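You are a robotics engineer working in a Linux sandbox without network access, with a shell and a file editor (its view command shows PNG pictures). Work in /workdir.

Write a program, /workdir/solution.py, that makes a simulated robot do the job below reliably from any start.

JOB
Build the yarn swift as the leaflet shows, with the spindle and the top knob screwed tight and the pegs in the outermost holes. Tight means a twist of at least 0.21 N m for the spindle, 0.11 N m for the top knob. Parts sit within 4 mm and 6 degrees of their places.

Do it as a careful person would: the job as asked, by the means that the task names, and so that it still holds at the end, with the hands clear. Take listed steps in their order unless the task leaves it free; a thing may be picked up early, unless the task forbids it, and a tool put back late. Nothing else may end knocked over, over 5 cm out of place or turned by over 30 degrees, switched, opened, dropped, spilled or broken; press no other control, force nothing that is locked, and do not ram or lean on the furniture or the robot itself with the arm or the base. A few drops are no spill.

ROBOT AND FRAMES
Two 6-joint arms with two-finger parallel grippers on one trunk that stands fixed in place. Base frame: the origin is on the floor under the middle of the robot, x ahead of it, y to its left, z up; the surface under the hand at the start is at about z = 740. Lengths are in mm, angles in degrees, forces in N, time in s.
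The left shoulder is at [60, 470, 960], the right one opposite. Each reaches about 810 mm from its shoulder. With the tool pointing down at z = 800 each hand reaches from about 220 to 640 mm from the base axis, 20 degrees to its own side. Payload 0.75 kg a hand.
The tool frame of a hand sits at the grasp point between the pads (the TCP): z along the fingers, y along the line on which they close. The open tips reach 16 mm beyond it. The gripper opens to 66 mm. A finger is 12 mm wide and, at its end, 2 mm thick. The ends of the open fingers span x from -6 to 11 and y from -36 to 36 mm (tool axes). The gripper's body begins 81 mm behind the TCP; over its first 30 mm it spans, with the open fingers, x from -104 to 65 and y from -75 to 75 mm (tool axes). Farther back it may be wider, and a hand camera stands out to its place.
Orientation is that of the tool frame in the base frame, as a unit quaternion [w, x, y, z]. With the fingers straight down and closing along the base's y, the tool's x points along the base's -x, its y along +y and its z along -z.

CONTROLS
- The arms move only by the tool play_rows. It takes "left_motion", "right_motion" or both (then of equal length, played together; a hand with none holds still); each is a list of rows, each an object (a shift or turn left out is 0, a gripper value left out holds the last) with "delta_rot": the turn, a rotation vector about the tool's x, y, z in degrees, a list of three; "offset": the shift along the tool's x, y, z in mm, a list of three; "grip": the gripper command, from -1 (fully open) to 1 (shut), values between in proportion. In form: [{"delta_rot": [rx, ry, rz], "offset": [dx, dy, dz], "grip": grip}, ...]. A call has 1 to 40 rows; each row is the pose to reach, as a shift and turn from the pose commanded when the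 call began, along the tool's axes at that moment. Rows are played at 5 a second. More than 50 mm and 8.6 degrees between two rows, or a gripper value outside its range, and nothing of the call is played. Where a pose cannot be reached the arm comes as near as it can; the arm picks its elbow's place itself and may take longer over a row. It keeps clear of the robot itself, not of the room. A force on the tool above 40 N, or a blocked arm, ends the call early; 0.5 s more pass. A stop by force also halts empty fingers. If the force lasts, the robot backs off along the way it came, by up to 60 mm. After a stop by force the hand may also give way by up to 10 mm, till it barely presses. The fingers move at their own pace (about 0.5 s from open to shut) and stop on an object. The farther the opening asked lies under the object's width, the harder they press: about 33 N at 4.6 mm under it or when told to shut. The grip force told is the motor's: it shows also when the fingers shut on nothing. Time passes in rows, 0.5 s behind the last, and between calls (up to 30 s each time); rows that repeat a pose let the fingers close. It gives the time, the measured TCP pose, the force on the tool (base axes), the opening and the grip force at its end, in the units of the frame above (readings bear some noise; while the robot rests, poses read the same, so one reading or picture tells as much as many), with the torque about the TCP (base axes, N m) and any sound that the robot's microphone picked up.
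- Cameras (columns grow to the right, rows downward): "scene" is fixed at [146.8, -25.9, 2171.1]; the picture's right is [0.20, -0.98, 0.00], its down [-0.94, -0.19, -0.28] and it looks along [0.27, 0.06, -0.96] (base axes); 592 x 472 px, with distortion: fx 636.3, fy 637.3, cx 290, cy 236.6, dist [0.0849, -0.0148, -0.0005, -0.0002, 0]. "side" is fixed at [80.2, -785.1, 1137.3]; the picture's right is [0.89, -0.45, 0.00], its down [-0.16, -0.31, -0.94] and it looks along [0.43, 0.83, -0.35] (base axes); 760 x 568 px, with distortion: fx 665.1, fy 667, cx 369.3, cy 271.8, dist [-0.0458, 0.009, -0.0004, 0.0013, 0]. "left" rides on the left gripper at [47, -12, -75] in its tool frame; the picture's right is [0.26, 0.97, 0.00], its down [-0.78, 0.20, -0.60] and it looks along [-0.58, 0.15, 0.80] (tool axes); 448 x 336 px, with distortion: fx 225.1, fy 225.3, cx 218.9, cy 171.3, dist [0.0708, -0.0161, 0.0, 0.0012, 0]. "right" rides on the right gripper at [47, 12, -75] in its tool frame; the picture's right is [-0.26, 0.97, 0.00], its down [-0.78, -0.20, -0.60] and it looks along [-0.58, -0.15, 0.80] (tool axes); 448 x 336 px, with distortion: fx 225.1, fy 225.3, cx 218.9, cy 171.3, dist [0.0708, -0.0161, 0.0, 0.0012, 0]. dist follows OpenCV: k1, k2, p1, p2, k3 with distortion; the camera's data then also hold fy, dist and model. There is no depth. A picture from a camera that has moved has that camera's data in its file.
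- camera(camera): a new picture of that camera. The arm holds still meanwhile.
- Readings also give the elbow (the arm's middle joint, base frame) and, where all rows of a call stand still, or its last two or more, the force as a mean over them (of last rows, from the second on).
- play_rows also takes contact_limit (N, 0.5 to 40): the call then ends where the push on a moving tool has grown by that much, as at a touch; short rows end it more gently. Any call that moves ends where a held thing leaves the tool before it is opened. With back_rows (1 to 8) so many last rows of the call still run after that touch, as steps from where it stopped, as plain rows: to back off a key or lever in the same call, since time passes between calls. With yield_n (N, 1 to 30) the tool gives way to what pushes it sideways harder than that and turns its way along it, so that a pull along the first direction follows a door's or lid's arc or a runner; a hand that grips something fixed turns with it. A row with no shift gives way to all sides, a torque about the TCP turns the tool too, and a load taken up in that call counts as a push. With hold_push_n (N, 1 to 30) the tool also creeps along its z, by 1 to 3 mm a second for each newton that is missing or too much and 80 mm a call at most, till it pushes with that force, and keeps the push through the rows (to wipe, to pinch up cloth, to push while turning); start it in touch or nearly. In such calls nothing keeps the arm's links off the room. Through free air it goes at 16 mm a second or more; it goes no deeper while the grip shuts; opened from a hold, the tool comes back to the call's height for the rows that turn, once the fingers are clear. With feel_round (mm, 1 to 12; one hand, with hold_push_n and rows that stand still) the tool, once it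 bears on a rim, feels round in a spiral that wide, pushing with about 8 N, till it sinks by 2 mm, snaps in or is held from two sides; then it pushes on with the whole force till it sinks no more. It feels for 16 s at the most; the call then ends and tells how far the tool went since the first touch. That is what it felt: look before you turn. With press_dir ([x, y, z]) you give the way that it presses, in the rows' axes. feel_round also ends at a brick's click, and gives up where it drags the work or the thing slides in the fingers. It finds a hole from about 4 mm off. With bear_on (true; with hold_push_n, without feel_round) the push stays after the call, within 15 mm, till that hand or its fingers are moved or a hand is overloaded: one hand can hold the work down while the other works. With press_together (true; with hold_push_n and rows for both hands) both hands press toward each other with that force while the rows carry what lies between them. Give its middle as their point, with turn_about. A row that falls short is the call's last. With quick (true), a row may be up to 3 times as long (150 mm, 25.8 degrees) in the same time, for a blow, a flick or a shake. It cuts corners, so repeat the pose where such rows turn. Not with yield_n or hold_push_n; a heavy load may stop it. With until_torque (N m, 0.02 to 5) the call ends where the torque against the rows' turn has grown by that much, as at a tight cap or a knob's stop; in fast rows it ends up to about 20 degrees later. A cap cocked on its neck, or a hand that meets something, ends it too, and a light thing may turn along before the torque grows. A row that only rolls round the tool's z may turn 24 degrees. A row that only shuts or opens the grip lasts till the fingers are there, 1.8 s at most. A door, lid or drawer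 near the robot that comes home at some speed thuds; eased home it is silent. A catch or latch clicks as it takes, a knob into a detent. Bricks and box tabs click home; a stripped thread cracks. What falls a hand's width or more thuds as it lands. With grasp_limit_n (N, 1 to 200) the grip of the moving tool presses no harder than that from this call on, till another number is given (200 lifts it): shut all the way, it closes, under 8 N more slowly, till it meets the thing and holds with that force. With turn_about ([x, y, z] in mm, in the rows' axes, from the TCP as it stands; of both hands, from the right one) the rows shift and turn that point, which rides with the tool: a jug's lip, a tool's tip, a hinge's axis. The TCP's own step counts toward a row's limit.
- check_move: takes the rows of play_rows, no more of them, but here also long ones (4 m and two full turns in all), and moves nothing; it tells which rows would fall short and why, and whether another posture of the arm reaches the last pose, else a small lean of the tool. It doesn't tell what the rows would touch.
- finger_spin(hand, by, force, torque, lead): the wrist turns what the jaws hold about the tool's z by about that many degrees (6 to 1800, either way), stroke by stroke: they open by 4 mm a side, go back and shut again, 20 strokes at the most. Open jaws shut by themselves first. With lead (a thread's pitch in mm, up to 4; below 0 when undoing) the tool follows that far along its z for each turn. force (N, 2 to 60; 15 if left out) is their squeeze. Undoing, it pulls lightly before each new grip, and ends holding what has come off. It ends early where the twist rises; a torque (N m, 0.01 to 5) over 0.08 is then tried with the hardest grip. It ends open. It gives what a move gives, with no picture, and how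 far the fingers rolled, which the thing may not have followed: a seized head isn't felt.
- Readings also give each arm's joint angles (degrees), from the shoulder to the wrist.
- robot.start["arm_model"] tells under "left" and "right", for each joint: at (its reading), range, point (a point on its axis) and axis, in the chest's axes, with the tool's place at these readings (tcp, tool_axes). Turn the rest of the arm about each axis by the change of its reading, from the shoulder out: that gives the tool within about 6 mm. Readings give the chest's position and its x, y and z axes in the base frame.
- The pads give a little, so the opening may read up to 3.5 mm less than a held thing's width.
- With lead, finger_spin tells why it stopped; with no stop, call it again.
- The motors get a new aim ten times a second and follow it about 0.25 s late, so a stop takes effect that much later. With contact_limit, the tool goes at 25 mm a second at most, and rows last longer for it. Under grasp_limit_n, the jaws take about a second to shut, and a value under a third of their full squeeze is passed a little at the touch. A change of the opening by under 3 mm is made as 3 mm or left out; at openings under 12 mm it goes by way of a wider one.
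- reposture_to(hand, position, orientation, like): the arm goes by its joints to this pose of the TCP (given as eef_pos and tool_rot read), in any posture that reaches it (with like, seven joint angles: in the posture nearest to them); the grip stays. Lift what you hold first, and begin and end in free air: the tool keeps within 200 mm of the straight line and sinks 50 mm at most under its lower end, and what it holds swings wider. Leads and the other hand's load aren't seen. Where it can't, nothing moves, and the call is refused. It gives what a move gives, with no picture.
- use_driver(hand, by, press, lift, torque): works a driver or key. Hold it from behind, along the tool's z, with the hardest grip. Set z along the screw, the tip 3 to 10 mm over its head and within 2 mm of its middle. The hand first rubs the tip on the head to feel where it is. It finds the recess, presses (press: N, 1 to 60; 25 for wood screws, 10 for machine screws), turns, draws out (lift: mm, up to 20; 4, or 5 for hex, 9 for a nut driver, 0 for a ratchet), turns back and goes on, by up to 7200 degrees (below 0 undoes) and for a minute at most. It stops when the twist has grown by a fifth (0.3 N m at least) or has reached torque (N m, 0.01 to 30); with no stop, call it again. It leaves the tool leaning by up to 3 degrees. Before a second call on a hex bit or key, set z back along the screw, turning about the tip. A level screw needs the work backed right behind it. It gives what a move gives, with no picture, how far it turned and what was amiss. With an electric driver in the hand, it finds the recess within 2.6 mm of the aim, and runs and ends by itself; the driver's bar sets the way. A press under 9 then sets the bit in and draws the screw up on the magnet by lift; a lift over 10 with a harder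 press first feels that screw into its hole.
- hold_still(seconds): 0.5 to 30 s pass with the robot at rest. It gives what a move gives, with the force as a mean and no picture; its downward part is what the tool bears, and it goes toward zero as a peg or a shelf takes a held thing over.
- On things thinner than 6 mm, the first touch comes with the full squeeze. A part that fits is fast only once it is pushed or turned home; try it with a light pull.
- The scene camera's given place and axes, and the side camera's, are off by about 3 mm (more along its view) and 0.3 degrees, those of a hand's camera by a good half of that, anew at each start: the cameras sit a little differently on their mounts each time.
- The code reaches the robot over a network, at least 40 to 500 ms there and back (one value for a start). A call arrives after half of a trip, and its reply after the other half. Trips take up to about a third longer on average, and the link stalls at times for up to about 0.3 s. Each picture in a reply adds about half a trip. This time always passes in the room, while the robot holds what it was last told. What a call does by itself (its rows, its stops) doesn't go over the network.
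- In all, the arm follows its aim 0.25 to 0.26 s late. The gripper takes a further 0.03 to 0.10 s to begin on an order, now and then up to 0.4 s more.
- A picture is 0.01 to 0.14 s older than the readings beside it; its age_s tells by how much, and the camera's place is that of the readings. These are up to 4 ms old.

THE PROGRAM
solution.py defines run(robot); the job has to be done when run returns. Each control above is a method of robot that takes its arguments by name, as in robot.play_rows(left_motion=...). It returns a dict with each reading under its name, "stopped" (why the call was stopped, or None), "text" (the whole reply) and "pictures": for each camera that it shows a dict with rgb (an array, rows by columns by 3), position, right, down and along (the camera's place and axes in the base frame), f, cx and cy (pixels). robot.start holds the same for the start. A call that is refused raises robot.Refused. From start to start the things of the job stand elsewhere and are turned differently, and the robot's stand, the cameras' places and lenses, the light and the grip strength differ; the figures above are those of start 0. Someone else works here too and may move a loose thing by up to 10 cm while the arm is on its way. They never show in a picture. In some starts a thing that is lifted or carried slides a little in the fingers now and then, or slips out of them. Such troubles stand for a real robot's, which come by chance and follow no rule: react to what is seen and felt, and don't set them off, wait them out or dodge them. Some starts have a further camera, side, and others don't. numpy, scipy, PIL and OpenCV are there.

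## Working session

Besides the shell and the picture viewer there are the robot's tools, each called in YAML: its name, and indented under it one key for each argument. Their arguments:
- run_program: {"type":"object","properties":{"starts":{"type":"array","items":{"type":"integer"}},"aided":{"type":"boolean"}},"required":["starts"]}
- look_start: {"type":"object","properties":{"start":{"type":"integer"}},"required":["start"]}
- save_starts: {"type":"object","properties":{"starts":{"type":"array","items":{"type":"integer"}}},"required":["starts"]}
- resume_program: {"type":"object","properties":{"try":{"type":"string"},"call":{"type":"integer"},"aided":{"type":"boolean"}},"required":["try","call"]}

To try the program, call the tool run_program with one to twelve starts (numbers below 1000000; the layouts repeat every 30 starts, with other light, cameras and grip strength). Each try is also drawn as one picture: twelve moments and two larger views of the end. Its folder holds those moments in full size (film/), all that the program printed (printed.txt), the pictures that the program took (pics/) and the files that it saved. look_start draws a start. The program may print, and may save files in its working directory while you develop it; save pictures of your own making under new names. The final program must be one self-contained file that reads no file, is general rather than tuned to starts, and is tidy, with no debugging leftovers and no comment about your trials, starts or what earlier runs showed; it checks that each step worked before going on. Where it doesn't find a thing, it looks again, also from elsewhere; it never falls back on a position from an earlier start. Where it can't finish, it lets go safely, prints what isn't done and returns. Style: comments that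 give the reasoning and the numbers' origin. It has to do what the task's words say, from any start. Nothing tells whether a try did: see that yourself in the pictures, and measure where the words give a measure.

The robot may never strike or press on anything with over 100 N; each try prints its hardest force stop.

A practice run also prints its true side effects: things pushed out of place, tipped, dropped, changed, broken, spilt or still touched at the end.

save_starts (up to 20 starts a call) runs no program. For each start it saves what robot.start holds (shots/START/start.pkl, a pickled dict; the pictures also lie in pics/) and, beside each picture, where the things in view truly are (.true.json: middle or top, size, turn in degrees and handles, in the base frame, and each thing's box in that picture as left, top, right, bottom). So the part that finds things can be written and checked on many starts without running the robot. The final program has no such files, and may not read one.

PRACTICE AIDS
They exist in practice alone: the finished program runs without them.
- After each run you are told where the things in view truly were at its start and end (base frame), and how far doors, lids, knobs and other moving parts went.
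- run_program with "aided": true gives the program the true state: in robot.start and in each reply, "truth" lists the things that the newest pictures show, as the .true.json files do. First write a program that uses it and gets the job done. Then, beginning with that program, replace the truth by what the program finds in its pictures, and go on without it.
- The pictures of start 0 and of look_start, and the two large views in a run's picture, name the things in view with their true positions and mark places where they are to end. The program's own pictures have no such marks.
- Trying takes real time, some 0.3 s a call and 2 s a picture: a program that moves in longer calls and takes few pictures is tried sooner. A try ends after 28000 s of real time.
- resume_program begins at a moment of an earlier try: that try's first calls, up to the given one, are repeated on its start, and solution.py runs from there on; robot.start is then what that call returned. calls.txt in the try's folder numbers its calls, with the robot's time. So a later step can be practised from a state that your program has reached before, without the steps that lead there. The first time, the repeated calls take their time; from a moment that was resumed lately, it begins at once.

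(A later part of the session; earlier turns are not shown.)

```bash
cd /workdir; cat src/j_job.py
```

```text
# ---------------------------------------------------------------- the job

# For each part: what it goes on, the height of its seat there, and how far above that it first touches.
# The spindle and the knob come to rest on the start of their threads.
SEATS = {"foot bar": ("base bar", 0, 12), "spindle": ("base bar", 11.5, 12), "spacer": ("base bar", 46, 65),
         "dark arm": ("base bar", 74, 37), "light arm": ("dark arm", 0, 28), "knob": ("base bar", 107.7, 3.3)}
WASHER_SEATS = (("base bar", 66, 45), ("base bar", 92, 19))
# For each thread: the height at which it is home, the twist that the job asks for (N m) and the push that
# keeps the swift from turning along (N).
THREADS = {"spindle": (5.3, 0.21, 14), "knob": (101, 0.11, 9)}
# The floor that the cross needs, with 12 mm to spare, and room for the hand round the spindle.
BASE_FLOOR = [box((-137, 137), (-34, 34), (0, 60), TABLE, False)]
SITE_FLOOR = BASE_FLOOR + [box((-34, 34), (-137, 137), (0, 60), TABLE, False), cylinder(170, 0, 60, TABLE, 0, False)]
SWEEP = [cylinder(404, 70, 96, TABLE, 0, False), cylinder(384, 70, 200, TABLE, 0, False)]    # of the arms and pegs
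MISHAPS = (Trouble, ArithmeticError, ValueError)       # a fit that breaks down also counts as a step gone wrong


class Job(Fitter):
    """The leaflet's steps, and what is done when one goes wrong."""
    surveyed = sorted_out = False

    def site_cost(self, place, fixed):
        """How well the hands reach a swift at a place, and how freely its arms turn there."""
        spare = [np.minimum(q - JOINT_LOW, JOINT_HIGH - q)[:5].min() if q is not None else 0 for arm in self.arms
                 for q in [arm.solve(tool_pose(place + UP * z, heading(place - arm.shoulder))) for z in (40, 180)]]
        spare = np.reshape(spare, (2, 2)).min(1).max()
        if spare < 8:
            return np.inf
        room = Bodies([(solid, pose(place)) for solid in SWEEP]).gap(fixed, 40)
        # A hand reaches 570 mm from its shoulder pointing down, and farther the more it leans.
        lean = min(max(norm((self.part["peg block"].place - arm.shoulder)[:2]),
                       norm((place - arm.shoulder)[:2]) - PEG_HOLES[-1], 570) - 570 for arm in self.arms)
        return max(0, 1 - spare / 25) + 3 * (1 - room / 40) ** 2 + (lean / 50) ** 2 if room > 8 else np.inf

    def choose_site(self):
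        """The pose of the base bar at which the swift is best reached and the fewest parts are in its way."""
        loose = self.loose()
        fixed = self.standing(loose)
        places = np.array([(x, y, TABLE_Z) for x in np.arange(self.low[0], self.high[0], 10)
                           for y in np.arange(self.low[1], self.high[1], 10)])
        bodies = Bodies(fixed)
        cost = np.array([self.site_cost(place, bodies) for place in places])
        places, cost = places[cost < np.inf], cost[cost < np.inf]
        floor, floors = Floor(self, fixed), {t: Floor(self, t.items(), 300) for t in loose if t is not self.base}
        best = (np.inf, None)
        for yaw in range(0, 180 if len(places) else 0, 10):
            outlines = [footprint([(solid, spin(yaw))]) for solid in SITE_FLOOR]
            whole = np.vstack(outlines + [outlines[-1] * share for share in (0.3, 0.65)])
            room = floor.room(places, whole)
            total = cost + np.where(room > 5, np.maximum(0, 1 - room / 30), np.inf)
            for thing, own in floors.items():
                room = own.room(places, outlines[0] if thing.kind == "foot bar" else whole)
                # Moving a part aside costs more the larger it is; a tight fit costs a little.
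                total += (0.8 + thing.reach / 100) * np.where(room < 12, 1, 0.3 * np.maximum(0, 1 - room / 40))
            best = min(best, (total.min(), pose(places[total.argmin()]) @ spin(yaw)), key=first)
        if best[0] == np.inf:
            raise Trouble("there is no room for the swift")
        LOG("site", best[0], best[1][:3, 3], heading(best[1][:, 0]))
        return best[1]

    def hemmed_in(self, thing, site):
        """Whether the finished swift, however its arms are turned, would keep the hands from a part."""
        column = [(cylinder(32, 0, 126, TABLE, 0, False), site)]
        for turn in range(0, 90, 15) if thing in (self.washers[1], self.part["knob"]) else (None,):
            arms = [item for kind, k in (("dark arm", 0), ("light arm", 90)) if turn is not None
                    for item in self.part[kind].items(raised(site, 74) @ spin(turn + k))]
            if Stance(self, thing, thing.pose, besides=column + arms).ease() < 2:
                return False
        return True

    def clear(self, site, floor, but):
        """Move aside the parts that lie on some of the site's floor, or that the swift would hem in."""
        self.reserved = [(solid, site) for solid in SITE_FLOOR]
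        needed, sweep = Bodies([(solid, site) for solid in floor]), [(SWEEP[0], site)]
        for thing in self.loose():
            in_the_way = Bodies(thing.items()).gap(needed, 7) < 7
            if thing is not but and (in_the_way or (thing.reach < 30 and self.hemmed_in(thing, site))):
                start, goal = self.resting_stance(thing), self.goal(thing, raised(site, 130), 0)
                late = thing in (self.washers[1], self.part["knob"])
                stance = (late and self.relay(start, goal, 4 + start.ease(), sweep) or self.relay(start, goal)
                          or self.relay(start, start))
                if stance:
                    self.shift(start, stance)
                elif in_the_way:
                    raise Trouble("there is no room to put the %s aside" % thing.kind)

    def goal(self, thing, at, entry):
        # The knob is given its first turn as it is held, so the hand has to stand straight over it.
        drop = LAST_DROP.get(thing.kind, 0)
        return Stance(self, thing, raised(at, drop), entry + 28 - drop, True, 1 if thing.kind == "knob" else MOST_LEAN)

    def replant(self, peg, holes):
        """Move a peg to the handiest of some holes off the swift, each given by its carrier, seat and depth."""
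        start = self.resting_stance(peg)
        goals = [(self.goal(peg, carrier.pose @ seat, depth), carrier, depth) for carrier, seat, depth in holes]
        goal, carrier, depth = min(goals, key=lambda option: start.link(option[0])[0])
        arm = self.put_in(goal, carrier, depth)
        self.sight(arm, peg)

    def return_pegs(self):
        block = self.part["peg block"]
        for peg in self.pegs:
            if peg.parent and peg.root not in (block, self.base) and peg.known and block.known:
                self.replant(peg, [(block, inverse(block.pose) @ hole, BLOCK_DEPTH) for hole in self.free_holes()])

    def uncover(self, thing):
        """Where the pegs keep both hands from a part, stand the nearest in a loose arm while the part is moved."""
        pegs = sorted((peg for peg in self.pegs if peg.parent is self.part["peg block"] and peg.known),
                      key=lambda peg: norm(peg.place - thing.centre))
        best = (np.inf, 0, None)
        for count in range(len(pegs) + 1):
            if RELAY * count < best[0]:
                with self.without(pegs[:count]):
                    start = self.resting_stance(thing)
                best = min(best, (RELAY * count + start.ease(), count, start), key=first)
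        _, count, start = best
        if count:
            aside = self.relay(start, start, besides=[item for peg in pegs for item in peg.items()])
            arms = [bar for bar in (self.dark, self.part["light arm"]) if bar.known and bar is not thing]
            if aside and arms:
                for peg in pegs[:count]:
                    self.replant(peg, self.peg_holes(arms, PEG_HOLES[::2]))
                self.shift(self.resting_stance(thing), Stance(self, thing, aside.at))
                self.return_pegs()

    def peg_holes(self, bars, distances):
        """The empty holes at some distances from the middle of some arms: each one's arm, seat and depth."""
        seats = [pose([side * x, 0, 18 - PEG_DEPTH]) for x in distances for side in (-1, 1)]
        return [(bar, seat, PEG_DEPTH) for bar in bars for seat in seats
                if all(norm(peg.state[:2, 3] - seat[:2, 3]) > 20 for peg in self.pegs
                       if peg.parent is bar and (peg.seated or not bar.seated))]

    def lay_base(self):
        site = self.choose_site()
        self.washers.sort(key=lambda washer: norm(washer.place - site[:3, 3]))     # the nearer one is used first
        self.clear(site, BASE_FLOOR, self.base)
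        self.reserved = []
        self.set_down(*self.fetch(Stance(self, self.base, site)))
        self.base.seated = True

    def seats(self, thing):
        """The seats that a part may take: what each is on, its pose there and the height of the first touch."""
        if thing.kind == "peg":
            return self.peg_holes(self.upper_cross(), PEG_HOLES[-1:])
        carrier, height, entry = SEATS.get(thing.kind) or WASHER_SEATS[self.washers.index(thing)]
        turns = range(0, 180, 15) if thing is self.dark else (90 * (thing.kind in BARS),)
        return [(self.part[carrier], raised(spin(turn), height), entry) for turn in turns]

    def best_seat(self, thing, limit):
        """The cost of the seat to which a part is most easily brought, its stance, carrier and entry."""
        start, best = self.resting_stance(thing), (limit, None, None, None)
        # A part that lies under one of the swift's arms can't be lifted.
        overhead = Bodies([item for bar in self.upper_cross() if bar is not thing for item in bar.items()])
        room = Bodies(thing.items(raised(thing.pose, 74))).gap(overhead, 25) if self.dark.seated and not thing.parent else 25
        for carrier, seat, entry in self.seats(thing) if room > 8 else []:
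            goal = self.goal(thing, carrier.pose @ seat, entry)
            # Right over the base bar, the dark arm shows badly.
            price = 1 - room / 25 + (thing is self.dark and abs(seat[0, 0]) > 0.9)
            price += start.effort(goal, best[0] - price)
            if price < best[0] and not start.link(goal)[1] and not self.relay(start, goal, enough=np.inf):
                price += 4 * RELAY             # there is no spot for the change of grip till others make room
            best = min(best, (price, goal, carrier, entry), key=first)
        return best

    def present(self, thing):
        """Turn the swift's arms if that makes a part easier to take up or to put in."""
        state, least, best = self.dark.state, np.inf, 0
        for angle in sorted(range(-135, 136, 15), key=abs):
            price = bool(angle) + abs(angle) / 300
            if price < least:
                self.dark.state = state @ spin(angle)
                cost, goal, _, _ = self.best_seat(thing, least - price)
                self.dark.state = state
                if goal and (not angle or self.swing_plan(angle)):
                    least, best = price + cost, angle
        LOG("present", thing.kind, least, best)
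        if best:
            self.swing(best)

    def put_on(self, thing):
        if thing.root is self.base and self.recheck(thing):
            return
        if not self.dark.seated:
            self.clear(self.base.pose, SITE_FLOOR if thing.kind == "foot bar" else BASE_FLOOR, thing)
        self.reserved = [(solid, self.base.pose) for solid in SITE_FLOOR]
        if self.dark.seated:
            self.present(thing)
        self.unblock(thing)
        _, goal, carrier, entry = self.best_seat(thing, np.inf)
        if not goal:
            raise Trouble("no hand can take the %s to its place" % thing.kind)
        if not self.sits(self.put_in(goal, carrier, entry), thing):
            raise Trouble("the %s does not sit in its place" % thing.kind)

    def to_do(self):
        """The leaflet's steps that are not yet done, in its order: each part, and whether it only needs screwing."""
        part = self.part
        order = [self.base, part["foot bar"], part["spindle"], part["spacer"], self.washers[0],
                 self.dark, part["light arm"], self.washers[1], part["knob"], *self.pegs]
        return [(t, t.seated) for t in order if not t.seated or (t.kind in THREADS and not t.tight)]

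    def advance(self):
        """Look the table over and do the first step that is not done."""
        for arm in self.arms:
            if arm.held:
                self.let_go(arm)
        if not self.surveyed:
            self.survey()
            self.surveyed = True
        view = self.review()
        for peg in self.pegs:
            if peg.seated and self.hole_shows(view, peg):
                self.recheck(peg)
        for thing in self.things:
            if not thing.known and not thing.parent and (thing.kind in BITES or len(self.family(thing)) > 1):
                self.seek(thing)
        if not self.sorted_out:
            self.tell_apart()
            self.sorted_out = True
        for bar in filter(on_side, self.loose()):
            self.lay_flat(bar)
        self.return_pegs()
        for thing in self.loose() if not self.dark.seated else ():     # later the swift's arms are in the way
            self.unblock(thing)
            self.uncover(thing)
        for thing, screwing in self.to_do()[:1]:
            SAVE(self, "%s_%d" % (thing.kind.replace(" ", "") + "_screw" * screwing, _DEV["calls"]))  # DEV
            if screwing:
                self.screw(thing, *THREADS[thing.kind])
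            elif thing is self.base:
                self.lay_base()
            else:
                self.put_on(thing)

    def let_go(self, arm, anywhere=False):
        """Whatever the hand was at: put back what it holds, open it and draw it clear."""
        thing = arm.held
        if thing and not self.between_jaws(arm):
            # It may have fallen back to where it came from; if not, the next look will tell.
            arm.held, (parent, state) = None, arm.origin
            if parent and thing.kind == "peg":
                thing.attach(parent, parent.pose @ state, PEG_PLAY)
            else:
                self.lose(thing)
        if arm.held and anywhere:
            self.leave(arm)
        elif arm.held:
            self.draw_off(arm)
            self.put_back(arm)
        elif not arm.parked:
            self.press(arm, 0)
            self.set_jaws(arm, min(FULL_OPENING, max(arm.opening + 8, 30)))
            if arm.place[2] < TABLE_Z + 220:
                self.withdraw(arm, backed(arm.pose, 50 if lean(arm.pose) > 10 else 90))

    def recover(self):
        for arm in self.arms:
            for anywhere in (False, False, False, True):
                try:
                    self.let_go(arm, anywhere)
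                    break
                except MISHAPS:
                    LOG("RECOVER", _tb.format_exc(0).strip())
                    if not arm.held:
                        break

    def work(self):
        """Do the steps; one that goes wrong is begun again after a new look. Returns what stopped the work."""
        failures = collections.Counter()
        while True:
            step = tuple(self.to_do()[:1])     # with none left, there is a last look at the whole
            try:
                self.advance()
                if not step and not self.to_do():
                    return None
            except MISHAPS as trouble:
                LOG("TROUBLE", step and step[0][0].kind, trouble, "" if isinstance(trouble, Trouble) else _tb.format_exc())
                self.recover()
                failures[step] += 1
                if failures[step] == 10:
                    return trouble


def run(robot):
    job = Job(robot)
    trouble = job.work()
    for arm in job.arms:
        with contextlib.suppress(*MISHAPS):
            job.park(arm)
    if trouble:
        steps = ["%s the %s" % ("tighten" if screwing else "fit", thing.kind) for thing, screwing in job.to_do()]
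        print("Stopped because %s. Not done: %s." % (trouble, ", ".join(steps) or "the last check"))
    else:
        print("The swift is built.")
```

run_program:
  starts: [314,317,319,323]

```text
start 314: the program ran to its end; ended at 917 s after 381 calls; force stops 0; side effects: none; picture: runs/057_start314/film.png
truly, at the start (base frame, mm): swift base bar middle [447.0, 10.0, 752.0], turned 81.0 degrees; swift foot bar middle [362.0, 363.0, 752.0], turned 93.0 degrees; spacer middle [544.0, 177.0, 750.0], turned -22.0 degrees; thick washer middle [368.0, -287.0, 744.0], turned 44.0 degrees; swift arm middle [271.0, -216.0, 749.0], turned -88.0 degrees; swift arm middle [270.0, 250.0, 749.0], turned -97.0 degrees; thick washer middle [532.0, -76.0, 744.0], turned 16.0 degrees; yarn peg middle [550.0, -234.0, 807.0], turned -120.0 degrees; yarn peg middle [526.0, -275.0, 807.0], turned -120.0 degrees; yarn peg middle [502.0, -317.0, 807.0], turned -120.0 degrees; yarn peg middle [478.0, -358.0, 807.0], turned -120.0 degrees; spindle middle [454.0, 194.0, 755.0], turned -7.0 degrees; top knob middle [555.0, 340.0, 752.0], turned -82.0 degrees; peg block middle [514.0, -296.0, 755.0], turned -120.0 degrees; steel rod middle [536.0, -528.0, 836.0], turned -90.0 degrees; cork brake ring middle [328.0, -520.0, 744.0], turned -90.0 degrees
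truly, at the end (base frame, mm): swift base bar middle [413.0, 68.0, 752.0], turned -155.0 degrees; swift foot bar middle [413.0, 68.0, 752.0], turned -65.0 degrees; spacer middle [414.0, 68.0, 796.0], turned -42.0 degrees; thick washer middle [368.0, -287.0, 744.0], turned 44.0 degrees; swift arm middle [413.0, 68.0, 823.0], turned -125.0 degrees; swift arm middle [413.0, 68.0, 823.0], turned -35.0 degrees; thick washer middle [414.0, 68.0, 810.0], turned 26.0 degrees; yarn peg middle [550.0, -234.0, 807.0], turned -120.0 degrees; yarn peg middle [526.0, -275.0, 807.0], turned -120.0 degrees; yarn peg middle [502.0, -317.0, 807.0], turned -120.0 degrees; yarn peg middle [478.0, -358.0, 807.0], turned -120.0 degrees; spindle middle [413.0, 68.0, 798.0], turned 151.0 degrees; top knob middle [555.0, 340.0, 752.0], turned -82.0 degrees; cork brake ring middle [328.0, -680.0, 744.0], turned -90.0 degrees; cork brake ring middle [358.0, -600.0, 744.0], turned -90.0 degrees; yarn guide post middle [458.0, -690.0, 808.0], turned -90.0 degrees
Stopped because no hand can take the washer to its place. Not done: fit the washer, fit the knob, fit the peg, fit the peg, fit the peg, fit the peg.

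start 317: the program ran to its end; ended at 1273 s after 755 calls; force stops 0; side effects: none; picture: runs/057_start317/film.png
truly, at the start (base frame, mm): swift base bar middle [362.0, 187.0, 752.0], turned 48.0 degrees; swift foot bar middle [298.0, 471.0, 752.0], turned -78.0 degrees; spacer middle [601.0, 361.0, 750.0], turned 60.0 degrees; thick washer middle [415.0, -111.0, 744.0], turned -70.0 degrees; swift arm middle [567.0, -85.0, 749.0], turned -89.0 degrees; swift arm middle [215.0, 315.0, 749.0], turned -91.0 degrees; thick washer middle [587.0, 540.0, 744.0], turned 54.0 degrees; yarn peg middle [268.0, -81.0, 807.0], turned -105.0 degrees; yarn peg middle [255.0, -128.0, 807.0], turned -105.0 degrees; yarn peg middle [242.0, -174.0, 807.0], turned -105.0 degrees; yarn peg middle [230.0, -220.0, 807.0], turned -105.0 degrees; spindle middle [541.0, 232.0, 755.0], turned -68.0 degrees; top knob middle [449.0, 335.0, 752.0], turned 37.0 degrees; peg block middle [249.0, -151.0, 755.0], turned -105.0 degrees; spindle block middle [418.0, 540.0, 754.0], turned -90.0 degrees; steel rod middle [486.0, -378.0, 836.0], turned -90.0 degrees
truly, at the end (base frame, mm): swift base bar middle [414.0, 110.0, 752.0], turned -151.0 degrees; swift foot bar middle [414.0, 110.0, 752.0], turned 120.0 degrees; spacer middle [414.0, 110.0, 796.0], turned 60.0 degrees; thick washer middle [414.0, 110.0, 810.0], turned -157.0 degrees; swift arm middle [414.0, 110.0, 823.0], turned -98.0 degrees; swift arm middle [414.0, 110.0, 823.0], turned 171.0 degrees; thick washer middle [414.0, 110.0, 836.0], turned -131.0 degrees; yarn peg middle [390.0, -70.0, 876.0], turned -112.0 degrees; yarn peg middle [593.0, 83.0, 876.0], turned -158.0 degrees; yarn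 peg middle [438.0, 289.0, 876.0], turned 157.0 degrees; yarn peg middle [235.0, 137.0, 876.0], turned 140.0 degrees; spindle middle [414.0, 110.0, 798.0], turned -169.0 degrees; top knob middle [414.0, 110.0, 853.0], turned 0.0 degrees; yarn guide post middle [408.0, -540.0, 808.0], turned -90.0 degrees; cork brake ring middle [278.0, -530.0, 744.0], turned -90.0 degrees; steel rod middle [486.0, -478.0, 836.0], turned -90.0 degrees
The swift is built.

start 319: the program ran to its end; ended at 116 s after 37 calls; force stops 0; side effects: none; picture: runs/057_start319/film.png
truly, at the start (base frame, mm): swift base bar middle [531.0, -159.0, 752.0], turned -168.0 degrees; swift foot bar middle [351.0, 60.0, 752.0], turned 90.0 degrees; spacer middle [604.0, 319.0, 750.0], turned 8.0 degrees; thick washer middle [708.0, -255.0, 744.0], turned -89.0 degrees; swift arm middle [266.0, -265.0, 749.0], turned 96.0 degrees; swift arm middle [262.0, 204.0, 749.0], turned 82.0 degrees; thick washer middle [535.0, 29.0, 744.0], turned 12.0 degrees; yarn peg middle [424.0, -261.0, 807.0], turned -69.0 degrees; yarn peg middle [441.0, -306.0, 807.0], turned -69.0 degrees; yarn peg middle [459.0, -350.0, 807.0], turned -69.0 degrees; yarn peg middle [476.0, -395.0, 807.0], turned -69.0 degrees; spindle middle [509.0, 265.0, 755.0], turned -101.0 degrees; top knob middle [569.0, 181.0, 752.0], turned 23.0 degrees; peg block middle [450.0, -328.0, 755.0], turned -69.0 degrees; steel rod middle [536.0, -528.0, 836.0], turned -90.0 degrees; cork brake ring middle [328.0, -520.0, 744.0], turned -90.0 degrees
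truly, at the end (base frame, mm): swift base bar middle [531.0, -159.0, 752.0], turned -168.0 degrees; swift foot bar middle [351.0, 60.0, 752.0], turned 90.0 degrees; spacer middle [604.0, 319.0, 750.0], turned 8.0 degrees; thick washer middle [708.0, -255.0, 744.0], turned -89.0 degrees; swift arm middle [266.0, -265.0, 749.0], turned 96.0 degrees; swift arm middle [262.0, 204.0, 749.0], turned 82.0 degrees; thick washer middle [535.0, 29.0, 744.0], turned 12.0 degrees; yarn peg middle [424.0, -261.0, 807.0], turned -69.0 degrees; yarn peg middle [441.0, -306.0, 807.0], turned -69.0 degrees; yarn peg middle [459.0, -350.0, 807.0], turned -69.0 degrees; yarn peg middle [476.0, -395.0, 807.0], turned -69.0 degrees; spindle middle [509.0, 265.0, 755.0], turned -101.0 degrees; top knob middle [569.0, 181.0, 752.0], turned 23.0 degrees; cork brake ring middle [328.0, -680.0, 744.0], turned -90.0 degrees; cork brake ring middle [358.0, -600.0, 744.0], turned -90.0 degrees; yarn guide post middle [458.0, -690.0, 808.0], turned -90.0 degrees
Stopped because there is no room for the swift. Not done: fit the base bar, fit the foot bar, fit the spindle, fit the spacer, fit the washer, fit the dark arm, fit the light arm, fit the washer, fit the knob, fit the peg, fit the peg, fit the peg, fit the peg.

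start 323: the program ran to its end; ended at 1227 s after 668 calls; force stops 0; side effects: none; picture: runs/057_start323/film.png
truly, at the start (base frame, mm): swift base bar middle [442.0, 4.0, 752.0], turned -14.0 degrees; swift foot bar middle [393.0, 302.0, 752.0], turned -83.0 degrees; spacer middle [486.0, 158.0, 750.0], turned 98.0 degrees; thick washer middle [543.0, -238.0, 744.0], turned 42.0 degrees; swift arm middle [249.0, -151.0, 749.0], turned -89.0 degrees; swift arm middle [291.0, 309.0, 749.0], turned -88.0 degrees; thick washer middle [510.0, 398.0, 744.0], turned -143.0 degrees; yarn peg middle [437.0, -147.0, 807.0], turned -103.0 degrees; yarn peg middle [426.0, -194.0, 807.0], turned -103.0 degrees; yarn peg middle [415.0, -240.0, 807.0], turned -103.0 degrees; yarn peg middle [404.0, -287.0, 807.0], turned -103.0 degrees; spindle middle [365.0, 576.0, 755.0], turned -29.0 degrees; top knob middle [555.0, 166.0, 752.0], turned 100.0 degrees; peg block middle [420.0, -217.0, 755.0], turned -103.0 degrees; cork brake ring middle [328.0, -420.0, 744.0], turned -90.0 degrees; steel rod middle [536.0, -428.0, 836.0], turned -90.0 degrees
truly, at the end (base frame, mm): swift base bar middle [415.0, 76.0, 752.0], turned 10.0 degrees; swift foot bar middle [415.0, 76.0, 752.0], turned -79.0 degrees; spacer middle [415.0, 76.0, 796.0], turned 113.0 degrees; thick washer middle [415.0, 76.0, 810.0], turned -136.0 degrees; swift arm middle [415.0, 76.0, 823.0], turned 98.0 degrees; swift arm middle [415.0, 76.0, 823.0], turned -173.0 degrees; thick washer middle [415.0, 76.0, 836.0], turned 30.0 degrees; yarn peg middle [441.0, -103.0, 876.0], turned -112.0 degrees; yarn peg middle [236.0, 53.0, 876.0], turned -173.0 degrees; yarn peg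 middle [594.0, 99.0, 876.0], turned 109.0 degrees; yarn peg middle [389.0, 255.0, 876.0], turned 96.0 degrees; spindle middle [415.0, 76.0, 798.0], turned -5.0 degrees; top knob middle [415.0, 76.0, 853.0], turned 116.0 degrees; cork brake ring middle [328.0, -580.0, 744.0], turned -90.0 degrees; yarn guide post middle [458.0, -590.0, 808.0], turned -90.0 degrees; cork brake ring middle [358.0, -500.0, 744.0], turned -90.0 degrees
The swift is built.
```

```bash
cd /workdir; echo == 319; cut -c1-260 runs/057_start319/log.txt | head -40; echo == 314; grep -v -E "explain|lower|in hand|sight|clasp|shut" runs/057_start314/log.txt | cut -c1-220 | awk 'NR<=16 || /present|TROUBLE|site|swing|nudged|fetch/' | head -60
```

```text
== 319
[3 9] find peg block True [(0.73, 0.88, array([ 446., -331.]))]
[3 9] find spindle block True [(0.97, 0.95, array([462., 387.]))]
[3 9] find light arm True [(0.42, 0.69, array([257., 201.])), (0.34, 0.3, array([242.,  99.])), (0.31, 0.48, array([ 247., -123.]))]
[3 9] find dark arm True [(0.88, 0.93, array([ 263., -269.]))]
[3 9] find foot bar False [(0.37, 0.58, array([346.,  56.])), (0.26, 0.27, array([346., 118.])), (0.25, 0.27, array([347., -10.]))]
[3 9] find base bar True [(0.95, 0.86, array([ 528., -162.]))]
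[3 9] find base bar True [(0.54, 0.83, array([ 525., -622.]))]
[3 9] find spindle True [(0.49, 0.89, array([515., 314.])), (0.46, 0.59, array([ 547., -492.]))]
[3 9] find washer True [(0.54, 0.87, array([ 705., -257.])), (0.49, 0.98, array([531.,  26.]))]
[3 9] find washer True [(0.54, 0.87, array([ 705., -257.]))]
[3 9] find spacer True [(0.84, 0.72, array([600., 316.])), (0.79, 0.65, array([565., 180.]))]
[3 9] find knob True [(0.74, 1.0, array([565., 178.]))]
[5 19] calibrate right 0 366 418 [-0.22 -0.2  -0.06  1.93  0.99 -1.38 -0.17 -0.58  0.72]
[7 23] calibrate right 0 238 276 [-0.06 -0.27 -0.06  1.84  1.14 -1.1   0.17 -1.86  0.74]
[9 28] calibrate right 0 253 282 [-0.22 -0.18 -0.05  1.79  1.   -1.28 -0.35 -1.81  0.92]
[11 34] calibrate right 0 203 230 [-0.35 -0.02 -0.3   1.76  1.28 -1.43 -1.14 -2.11  0.19]
[14 45] calibrate left 0 263 291 [-1.03 -0.16  0.05  3.82  0.08  0.76 -0.19  0.98 -0.02]
[16 49] calibrate left 0 242 294 [-0.87 -0.06  0.    3.91  0.12  0.89 -0.51  1.34  0.11]
[18 54] calibrate left 0 210 218 [-1.23 -0.18  0.08  3.91  0.21  0.47 -0.82  0.36 -0.07]
[20 60] calibrate left 0 204 237 [-1.27 -0.18 -0.01  3.96  0.41  0.4  -0.87  0.44 -0.67]
[22 68] review []
[22 68] nudged [] blank []
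[24 74] explain [('spacer', 39, 43, '')]
[24 74] SAVED basebar_24 after call 24
[24 74] TROUBLE base bar there is no room for the swift 
[29 86] review []
[29 86] nudged [] blank []
[29 86] SAVED basebar_29 after call 29
[29 86] TROUBLE base bar there is no room for the swift 
[30 86] review []
[30 86] nudged [] blank []
[30 86] SAVED basebar_30 after call 30
[30 86] TROUBLE base bar there is no room for the swift 
[31 86] review []
[31 86] nudged [] blank []
[31 86] SAVED basebar_31 after call 31
[31 86] TROUBLE base bar there is no room for the swift 
[32 86] review []
[32 86] nudged [] blank []
[32 86] SAVED basebar_32 after call 32
== 314
[3 9] find peg block True [(0.71, 1.0, array([ 521., -299.]))]
[3 9] find spindle block True [(0.96, 1.0, array([471., 388.]))]
[3 9] find light arm True [(0.49, 0.31, array([365., 436.])), (0.43, 0.78, array([274., 248.])), (0.4, 0.47, array([287., 362.]))]
[3 9] find dark arm True [(0.89, 0.9, array([ 278., -218.]))]
[3 9] find foot bar True [(0.55, 0.92, array([365., 361.]))]
[3 9] find base bar True [(0.95, 0.97, array([452.,   8.]))]
[3 9] find spindle True [(0.48, 0.91, array([405., 199.]))]
[3 9] find washer True [(0.45, 0.67, array([538., -78.])), (0.43, 0.58, array([ 685., -878.])), (0.4, 0.61, array([ 374., -290.]))]
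[3 9] find washer True [(0.43, 0.58, array([ 685., -878.])), (0.4, 0.61, array([ 374., -290.])), (0.38, 0.52, array([ 845., -708.]))]
[3 9] find spacer True [(0.88, 0.68, array([560., 340.])), (0.86, 0.68, array([547., 177.]))]
[3 9] find knob True [(0.77, 1.0, array([545., 178.]))]
[5 21] calibrate right 0 289 309 [ 0.08  0.01 -0.13 -0.45 -1.22 -1.19  0.46  0.19 -0.17]
[7 25] calibrate right 0 274 316 [ 0.31 -0.07 -0.09 -0.46 -1.13 -0.93  0.73 -0.29 -0.4 ]
[9 30] calibrate right 0 318 332 [ 0.4   0.   -0.09 -0.5  -1.25 -0.82  0.61 -0.66 -0.31]
[11 37] calibrate right 0 314 341 [ 0.37  0.02 -0.13 -0.56 -1.26 -0.84  0.2  -0.83 -0.21]
[14 49] calibrate left 0 336 375 [ 1.01 -0.11 -0.12 -3.23 -1.34  1.01 -0.49 -0.76 -0.17]
[22 73] nudged [] blank []
[24 78] site 1.27 [425.  60. 740.] 30.0
[24 78] fetch base bar 1.23 ('left', 11.999683174155109, (44, 57, 0.0, False))
[49 137] nudged [] blank []
[49 137] fetch foot bar 1.06 ('left', 11.9999784184065, (44, 57, 0.0, False))
[81 202] nudged [] blank []
[81 202] fetch spindle 8.87 ('left', 33.751884780362616, (29.5, 42.5, 0.0, False))
[100 244] fetch spindle 6.62 ('left', 52.12294684092501, (29.5, 42.5, 0.0, False))
[143 332] nudged [] blank []
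[225 570] nudged [] blank []
[225 570] fetch spacer 1.23 ('left', 11.999496818624891, (26, 39, 0.0, False))
[229 588] TROUBLE spacer the spacer is not as it was 
[234 598] nudged [] blank []
[234 598] fetch spacer 3.14 ('left', 24.00000217129184, (26, 39, 0.0, False))
[265 664] nudged [] blank []
[265 664] fetch washer 1.64 ('right', 24.00004695140092, (32, 45, 0.0, False))
[303 740] nudged [] blank []
[303 740] fetch dark arm 2.36 ('right', 23.997797928027836, (34, 47, 0.0, False))
[328 800] nudged [] blank []
[328 800] present light arm 1.69 0
[328 800] fetch light arm 1.69 ('left', 0.0019076282060837002, (34, 47, 0.0, False))
[372 879] nudged [] blank []
[372 879] present washer inf 0
[372 879] TROUBLE washer no hand can take the washer to its place 
[373 879] nudged [] blank []
[373 879] present washer inf 0
[373 879] TROUBLE washer no hand can take the washer to its place 
[374 879] nudged [] blank []
[374 879] present washer inf 0
[374 879] TROUBLE washer no hand can take the washer to its place 
[375 879] nudged [] blank []
[375 879] present washer inf 0
[375 879] TROUBLE washer no hand can take the washer to its place 
[376 879] nudged [] blank []
[376 879] present washer inf 0
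[376 879] TROUBLE washer no hand can take the washer to its place 
[377 879] nudged [] blank []
[377 879] present washer inf 0
[377 879] TROUBLE washer no hand can take the washer to its place 
[378 879] nudged [] blank []
[378 879] present washer inf 0
[378 879] TROUBLE washer no hand can take the washer to its place 
[379 879] nudged [] blank []
[379 879] present washer inf 0
```

```bash
cd /workdir; cat src/f_survey.py
```

```text
# ---------------------------------------------------------------- finding the parts

def resting(kind, turn):
    """A shape turned by a rotation vector and set down with its middle over the origin."""
    corners = np.vstack([solid.corners for solid in SHAPES[kind]]) @ rot(turn).T
    return pose(-(corners.min(0) + corners.max(0) * [1, 1, 0]) / [2, 2, 1], rot(turn))


# How each kind may rest, the usual way first, and after how many degrees of yaw it looks the same again.
ATTITUDES = {kind: [(STILL, 180), (resting(kind, [90, 0, 0]), 360)] for kind in BARS}
ATTITUDES.update({"peg block": [(STILL, 180)], "spindle block": [(STILL, 90)], "washer": [(STILL, 1)],
                  "knob": [(STILL, 1), (resting("knob", [0, 90, 0]), 360), (resting("knob", [0, 180, 0]), 1)],
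                  "spacer": [(STILL, 1), (resting("spacer", [0, 90, 0]), 180)],
                  "spindle": [(resting("spindle", [0, 90, 0]), 360)], "peg": [(resting("peg", [0, 88, 0]), 360)]})
TALL_TILE, SUNK_TILE = (box((-45, 45), (-45, 45), zs, TABLE, False) for zs in ((0, 190), (-60, -50)))
PEG_PLAY = [0.4, 0.4, 0.1, 0.5, 0.5, 0]        # how well a peg's place in its hole is known
# Views from a hand high over the table: the arm's swing toward the middle, the distance out, the hand's
# turn and its lean. They differ enough to tell the arm's errors apart.
OUTLOOKS = ((35, 300, 0, 0), (50, 380, 55, 0), (60, 450, -65, 0), (40, 470, 130, 10),
            (20, 350, 45, -15), (65, 340, -20, 15), (45, 400, 0, -20))


def on_side(thing):
    return thing.kind in BARS and tilt(thing.pose) > 45


def support(things):
    """The share of some things' outlines that the last fit found; a few points alone prove nothing."""
    return sum(thing.seen for thing in things) / max(8, sum(thing.expected for thing in things))


class Table(Cell):
    """The cell with its parts, and the ways to find them."""

    def __init__(self, robot):
        super().__init__(robot)
        # Large things come first: what is found hides its place from the later searches.
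        kinds = ("peg block", "spindle block", "light arm", "dark arm", "foot bar", "base bar",
                 "spindle", "washer", "washer", "spacer", "knob", "peg", "peg", "peg", "peg")
        self.things = [Thing(self.belief, kind) for kind in kinds]
        self.part = {thing.kind: thing for thing in self.things}
        self.washers, self.pegs = ([t for t in self.things if t.kind == kind] for kind in ("washer", "peg"))
        self.base, self.dark = self.part["base bar"], self.part["dark arm"]
        self.low = self.high = None

    def family(self, thing):
        """A thing and all that is set on it."""
        return [thing] + [kin for t in self.things if t.parent is thing for kin in self.family(t)]

    def hidden(self, view, but=()):
        return self.screens(view) + [item for thing in self.known() if thing not in but for item in thing.items()]

    def measure_table(self, view):
        """The extent of the green top, as far as the picture shows it."""
        plan = Plan(view, (100, -1000), (1200, 1000), self.screens(view), 5)
        # The near edge may lie in the shadow of the robot's stand, or in the sun.
        top = np.maximum(view.chance([TABLE], [WHITE, BLACK]), sunlit(view.rgb))
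        green, seen = plan.layer(is_green(view.colour, 50) * top, 0)
        # Its edges run along the base's axes: a row or column of the plan is on it if a sixth of it is green.
        # Far to the sides, a lawn seen through a window may be green too.
        ahead = np.abs(plan.cells[0, :, 1]) < 550
        rows = np.nonzero((green.sum(1) > seen.sum(1) / 6 + 3) & (green @ ahead > 5))[0]
        columns = np.nonzero(green[rows].sum(0) > seen[rows].sum(0) / 6 + 3)[0]
        if not len(rows) or not len(columns):
            raise Trouble("the table is not seen")
        self.low, self.high = plan.cells[rows[0], columns[0]], plan.cells[rows[-1], columns[-1]]

    def find_leaflets(self, view):
        """A leaflet is a white patch, wider than any bar; the long side of it that faces the robot is its lower edge."""
        self.leaflets = []
        plan = Plan(view, self.low, self.high, self.hidden(view), 3)
        for patch in plan.patches(view.chance([WHITE, LIGHT], [TABLE]) * ~sunlit(view.rgb), 110 ** 2, 5):
            corners = cv2.approxPolyDP(cv2.convexHull(patch), 8, True)[:, 0].astype(float)
            sides = [sorted(side, key=lambda p: p[1]) for side in zip(corners, np.roll(corners, 1, 0))]
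            sides = [(a, b) for a, b in sides if b[1] - a[1] > max(60, 2 * abs(b[0] - a[0]))]
            if sides and min(cv2.minAreaRect(patch)[1]) > 60:
                a, b = min(sides, key=lambda side: side[0][0] + side[1][0] - 0.5 * norm(side[1] - side[0]))
                wedge = Solid([(x, y, z) for x, z in LEAFLET for y in (-12, norm(b - a) + 12)], WHITE, False)
                self.leaflets.append((wedge, pose([*a, TABLE_Z]) @ spin(heading(b - a) - 90)))

    def find_clutter(self, view):
        """Whatever else is on the table. One picture tells no height: anything but a small ring counts as tall."""
        plan, self.clutter = Plan(view, self.low + 8, self.high - 8, self.hidden(view), 3), []
        foreign = view.chance([DARK, LIGHT, WHITE, BRASS, BLUE], [TABLE, BLACK]) * ~sunlit(view.rgb)
        for patch in plan.patches(foreign, 22 ** 2):
            size = cv2.minAreaRect(patch)[1]
            if min(size) > 15:
                height = 190 if max(size) > 52 else 20
                corners = [(x, y, TABLE_Z + z) for x, y in cv2.boxPoints(cv2.minAreaRect(patch)) for z in (0, height)]
                self.clutter.append((Solid(corners, TABLE, False), STILL))
        # So does what lies outside the picture. Only beside a part may a hand pass over it; even there, a tile
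        # under the table's top keeps the floor from being used.
        plan = Plan(view, self.low, self.high + 60, [], 60)
        parts = Bodies([item for thing in self.known() for item in thing.items()])
        for x, y in plan.cells[plan.layer(view.grey, 0)[1] < 0.5]:
            at = pose([x, y, TABLE_Z])
            if min(norm(at[:3, 3] - arm.shoulder) for arm in self.arms) < 850:
                self.clutter.append((TALL_TILE if Bodies([(TALL_TILE, at)]).gap(parts, 90) == 90 else SUNK_TILE, at))

    def suppose(self, thing, T):
        """Take a thing, with all that is set on it, to rest at T within 10 mm. The pegs come in their block."""
        thing.lay(T, 10)
        if thing.kind == "peg block":
            for peg, x in zip(self.pegs, BLOCK_PEGS):
                if peg.parent is thing:
                    peg.attach(thing, T @ pose([x, 0, 8]), PEG_PLAY)
        for kin in self.family(thing):
            kin.known = True

    def find(self, view, thing, attitudes, low=-np.inf, high=np.inf):
        """Search a picture for a thing, by its colour and then its edges, wherever no known thing is."""
        low, high = np.maximum(low, self.low), np.minimum(high, self.high)
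        screens = self.hidden(view, self.family(thing))
        plan = Plan(view, low, high, screens, 4.0 if thing.reach > 90 else 2.0)
        best, saved = (0.22, None), self.belief.save()
        notes = []  # DEV
        # A fixed camera shows a thing in so few pixels that chance edges fit nearly half of its outline, and
        # an unusual attitude often as well as the true one. What has misled once is less readily believed.
        far = view.camera in self.cameras.values()
        for rest, period in attitudes:
            # From above, an upright knob's head hides its boss.
            for score, T in plan.search(thing.solids[thing.kind == "knob" and rest is STILL:], rest, period, 3):
                if score > best[0]:
                    self.suppose(thing, T)
                    self.belief.fit(view, self.family(thing), screens, (6, 4, 3, 3))
                    misled = sum(norm(thing.centre - place) < 25 for place in thing.missed_at)
                    odds = 0.6 ** (rest is not attitudes[0][0]) * 0.5 ** misled if far else 1
                    if thing.support > 0.4 + 0.1 * far and not thing.blank:
                        best = max(best, (odds * score * thing.support, self.belief.save()), key=first)
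                    notes.append((round(float(score), 2), round(float(thing.support), 2), thing.place[:2].round()))  # DEV
                    self.belief.restore(saved)
        LOG("find", thing.kind, bool(best[1]), notes)
        if best[1]:
            self.belief.restore(best[1])
        return thing.known

    def find_twin(self, view, dark, light):
        """Glare makes dark wood pass for light, and shade light for dark. So where only one of two bars of the same
        outline is found, look for a second of its colour; the brighter of them is the light one."""
        if dark.known == light.known:
            return
        (missing, found), saved = sorted((dark, light), key=lambda bar: bar.known), self.belief.save()
        self.suppose(missing, found.pose)
        self.lose(found)
        twice = self.find(view, found, ATTITUDES[found.kind][:1])
        poses = sorted((dark.pose, light.pose), key=lambda T: np.median(view.grey[view.mask(dark.items(T)) > 0]))
        self.belief.restore(saved)
        if twice:
            self.suppose(dark, poses[0])
            self.suppose(light, poses[1])
            self.belief.fit(view, [dark, light], self.screens(view), (6, 4, 3, 3))

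    def shown(self, view):
        """The known things of which a picture may show something."""
        camera = inverse(view.camera.pose)
        corner = math.atan(norm(view.size / 2 / view.focal)) + 0.1

        def in_view(thing):
            mid = apply(camera, thing.centre)
            return norm(mid) < thing.reach or math.acos(mid[2] / norm(mid)) < corner + math.asin(thing.reach / norm(mid))

        return [thing for thing in self.known() if in_view(thing)]

    def explain(self, view, groups, guesses=(), search=0, enough=0.6):
        """Fit a picture so that it shows each group of things; returns the least support, or 0 with nothing changed.

        The fit starts from the belief and then from each guess (frames and their states) till it shows
        `enough` of every group's outline. With `search`, the first group may be so many pixels off.
        """
        screens, saved, best = self.screens(view), self.belief.save(), (-np.inf, 0, None)
        for guess in [{}, *guesses]:
            for frame, state in guess.items():
                frame.state = state
            things = list(dict.fromkeys(self.shown(view) + sum(groups, [])))
            self.belief.fit(view, things, screens, (7, 5, 3, 3), groups[0], search)
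            least = min(map(support, groups))
            # A lone bar's long edges fit anywhere along it.
            if any(len(group) == 1 and group[0].blank for group in groups):
                least = 0
            LOG("explain", [(g[0].kind, round(sum(t.seen for t in g)), round(sum(t.expected for t in g)), "blank" * int(g[0].blank)) for g in groups])
            # A guess has to do clearly better than the belief.
            evidence = sum(thing.seen - 0.3 * thing.expected for group in groups for thing in group) - 5 * bool(guess)
            best = max(best, (evidence, least * (least > 0.4), self.belief.save()), key=first)
            self.belief.restore(saved)
            if best[1] >= enough:
                break
        self.belief.restore(best[2] if best[1] else saved)
        SHOW(view, things, screens)
        return best[1]

    def outlooks(self, arm):
        """Pictures of the table from a hand, one after another."""
        inward = -np.sign(arm.shoulder[1])
        self.park(self.other(arm))
        for swing, out, turn, lean in OUTLOOKS:
            place = arm.shoulder + bearing(inward * swing) * out + UP * 50
            self.travel(arm, tool_pose(place, inward * (swing + turn), lean), FULL_OPENING)
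            yield self.view(arm.side)

    def calibrate(self, arm):
        """Learn an arm's errors from its camera's pictures of the things that the scene camera has placed."""
        good = 0
        for view in self.outlooks(arm):
            things, screens, saved = self.shown(view), self.screens(view), self.belief.save()
            # Six degrees of error are 24 px, and a roll moves the picture's corners as much again.
            for roll in (0, -4, 4) if good == 0 else (0,):
                arm.state[5] += roll
                self.belief.fit(view, things, screens, (14, 10, 7, 5, 3, 3), things, 36 if good < 2 else 16)
                LOG("calibrate", arm.side, roll, round(sum(t.seen for t in things)), round(sum(t.expected for t in things)), arm.state[:9])
                if sum(thing.seen for thing in things) > 40 and support(things) > 0.55:
                    good += 1
                    break
                self.belief.restore(saved)
            SHOW(view, things, screens)
            if good == 4:
                break
        if good < 2:
            raise Trouble("the %s hand's camera does not show the parts as expected" % arm.side)

    def overview(self):
        for arm in self.arms:
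            self.park(arm)
        return self.view("scene")

    def survey(self):
        view = self.overview()
        self.measure_table(view)
        for peg in self.pegs:
            peg.parent = self.part["peg block"]
        for thing in self.things:
            if thing.kind == "spindle":
                self.find_twin(view, self.dark, self.part["light arm"])
                self.find_twin(view, self.base, self.part["foot bar"])
                self.find_leaflets(view)       # before the small parts, which its figures could pass for
            if not thing.known and not thing.parent:
                self.find(view, thing, ATTITUDES[thing.kind][:1])
        self.find_clutter(view)
        SHOW(view, self.known(), self.screens(view))
        for arm in (self.right, self.left):
            self.calibrate(arm)

    def lose(self, thing):
        """A thing is not where it was thought to be."""
        thing.attach(None, thing.pose, np.zeros(6))
        thing.seated = thing.seated and len(self.family(thing)) > 1
        thing.tight = False
        for kin in self.family(thing):
            kin.known = False

    def upper_cross(self):
        """The bars that show best where the swift's axis is, the lower of them first."""
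        return [t for t in self.family(self.dark if self.dark.seated else self.base) if t.kind in BARS]

    def turned(self, frame, most, step):
        """Guesses in which a frame is turned about its own axis, the smallest turns first."""
        return [{frame: frame.state @ spin(sign * a)} for a in range(step, most + 1, step) for sign in (1, -1)]

    def leanings(self, peg):
        """Guesses in which a peg leans by the 5 degrees that the play in the block's holes allows."""
        middle = apply(peg.state, UP * 11)
        upright = pose(middle - UP * 11) @ spin(heading(peg.state[:, 0]))
        return [{peg: nudge(upright, np.r_[0, 0, 0, 5 * bearing(angle)], middle)} for angle in range(0, 360, 45)]

    def free_holes(self):
        """The poses that a peg would have in the empty holes of the block."""
        block = self.part["peg block"]
        return [block.pose @ pose([x, 0, 8]) for x in BLOCK_PEGS
                if block.known and all(abs(peg.state[0, 3] - x) > 10 for peg in self.pegs if peg.parent is block)]

    def find_in_block(self, view, peg):
        for hole in self.free_holes():
            peg.attach(self.part["peg block"], hole, PEG_PLAY)
            peg.known = True
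            if self.explain(view, [[peg]], self.leanings(peg)) > 0.6:
                return True
            self.lose(peg)
        return False

    def find_swift(self, view):
        """Follow the swift, which may have been pushed by up to 100 mm (50 px) and whose arms turn freely."""
        cross = self.upper_cross()
        self.base.doubt([60, 60, 0, 0, 0, 5])
        cross[0].doubt([0, 0, 0, 0, 0, 5])
        if not self.explain(view, [cross], self.turned(cross[0], 90, 6), 54):
            raise Trouble("the swift is not seen")
        if cross[0] is not self.base:
            feet = [self.base, self.part["foot bar"]]
            self.explain(view, [feet, cross], [{self.base: self.base.state @ spin(a), self.dark: spin(-a) @ self.dark.state}
                                               for a in sorted(range(-42, 43, 6), key=abs)])

    def find_near(self, view, thing, distance):
        place, span = thing.centre[:2], thing.reach + distance
        on_table = (place + span > self.low + 20).all() and (place - span < self.high - 20).all()
        return on_table and self.find(view, thing, ATTITUDES[thing.kind], place - span, place + span)

    def refind(self, view, thing):
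        """Search near where a thing last was, then everywhere."""
        return (thing.kind == "peg" and self.find_in_block(view, thing)
                or self.find_near(view, thing, 130) or self.find(view, thing, ATTITUDES[thing.kind]))

    def review(self):
        """Check everything against a picture from above, and find again what has been moved or dropped."""
        view = self.overview()
        saved, built = self.belief.save(), self.part["foot bar"].seated
        places = {thing: thing.centre for thing in self.known() if not thing.parent}
        for thing in places:
            thing.doubt([3, 3, 0, 0, 0, 1])
        self.belief.fit(view, self.known(), self.screens(view), (5, 3, 3))
        SHOW(view, self.known(), self.screens(view))
        LOG("review", [(t.kind, round(t.seen), round(t.expected)) for t in self.known() if t.support < 0.6])
        doubtful = [t for t in self.known() if t.expected > 4 and (t.support < 0.5 or t.blank)]
        nudged = {t: t.state for t, place in places.items() if norm(t.centre - place) > 3 and t not in doubtful}
        LOG("nudged", [(t.kind, t.centre - places[t]) for t in nudged], "blank", [t.kind for t in doubtful if t.blank])
        self.belief.restore(saved)             # the same picture again and again would only feign certainty
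        for thing, state in nudged.items():
            thing.state = state
            thing.doubt([2, 2, 0, 0, 0, 1])
        for thing in doubtful:
            if not thing.parent and not (thing is self.base and built):
                self.lose(thing)
        if built and set(doubtful) & set(self.upper_cross()):
            self.find_swift(view)
        for thing in self.things:
            if not thing.known and not thing.parent:
                self.refind(view, thing)
        self.find_clutter(view)
        return view

    def hole_shows(self, view, peg):
        """Whether a picture has a peg's hole nearly as dark as the empty ones beside it, rather than like the wood."""
        xs = np.sign(peg.seat[0, 3]) * np.array([*PEG_HOLES, 90, 131.5])
        points = [[(x + dx, dy, 18) for dx, dy in ((0, 0), (2, 0), (-2, 0), (0, 2), (0, -2))] for x in xs]
        grey = sample(view.grey, view.project(apply(peg.parent.pose, points))).mean(1)
        return grey[2] < 0.7 * grey[:2].min() + 0.3 * grey[3:].min()

    def seek(self, thing):
        """Look from elsewhere for a thing that the scene camera does not show."""
        sides = (self.view(name) for name in self.cameras if name != "scene")
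        for view in itertools.chain(sides, *map(self.outlooks, self.arms)):
            self.belief.fit(view, self.shown(view), self.screens(view), (7, 5, 3, 3))
            if self.refind(view, thing):
                return
        raise Trouble("the %s is nowhere to be seen" % thing.kind)
```

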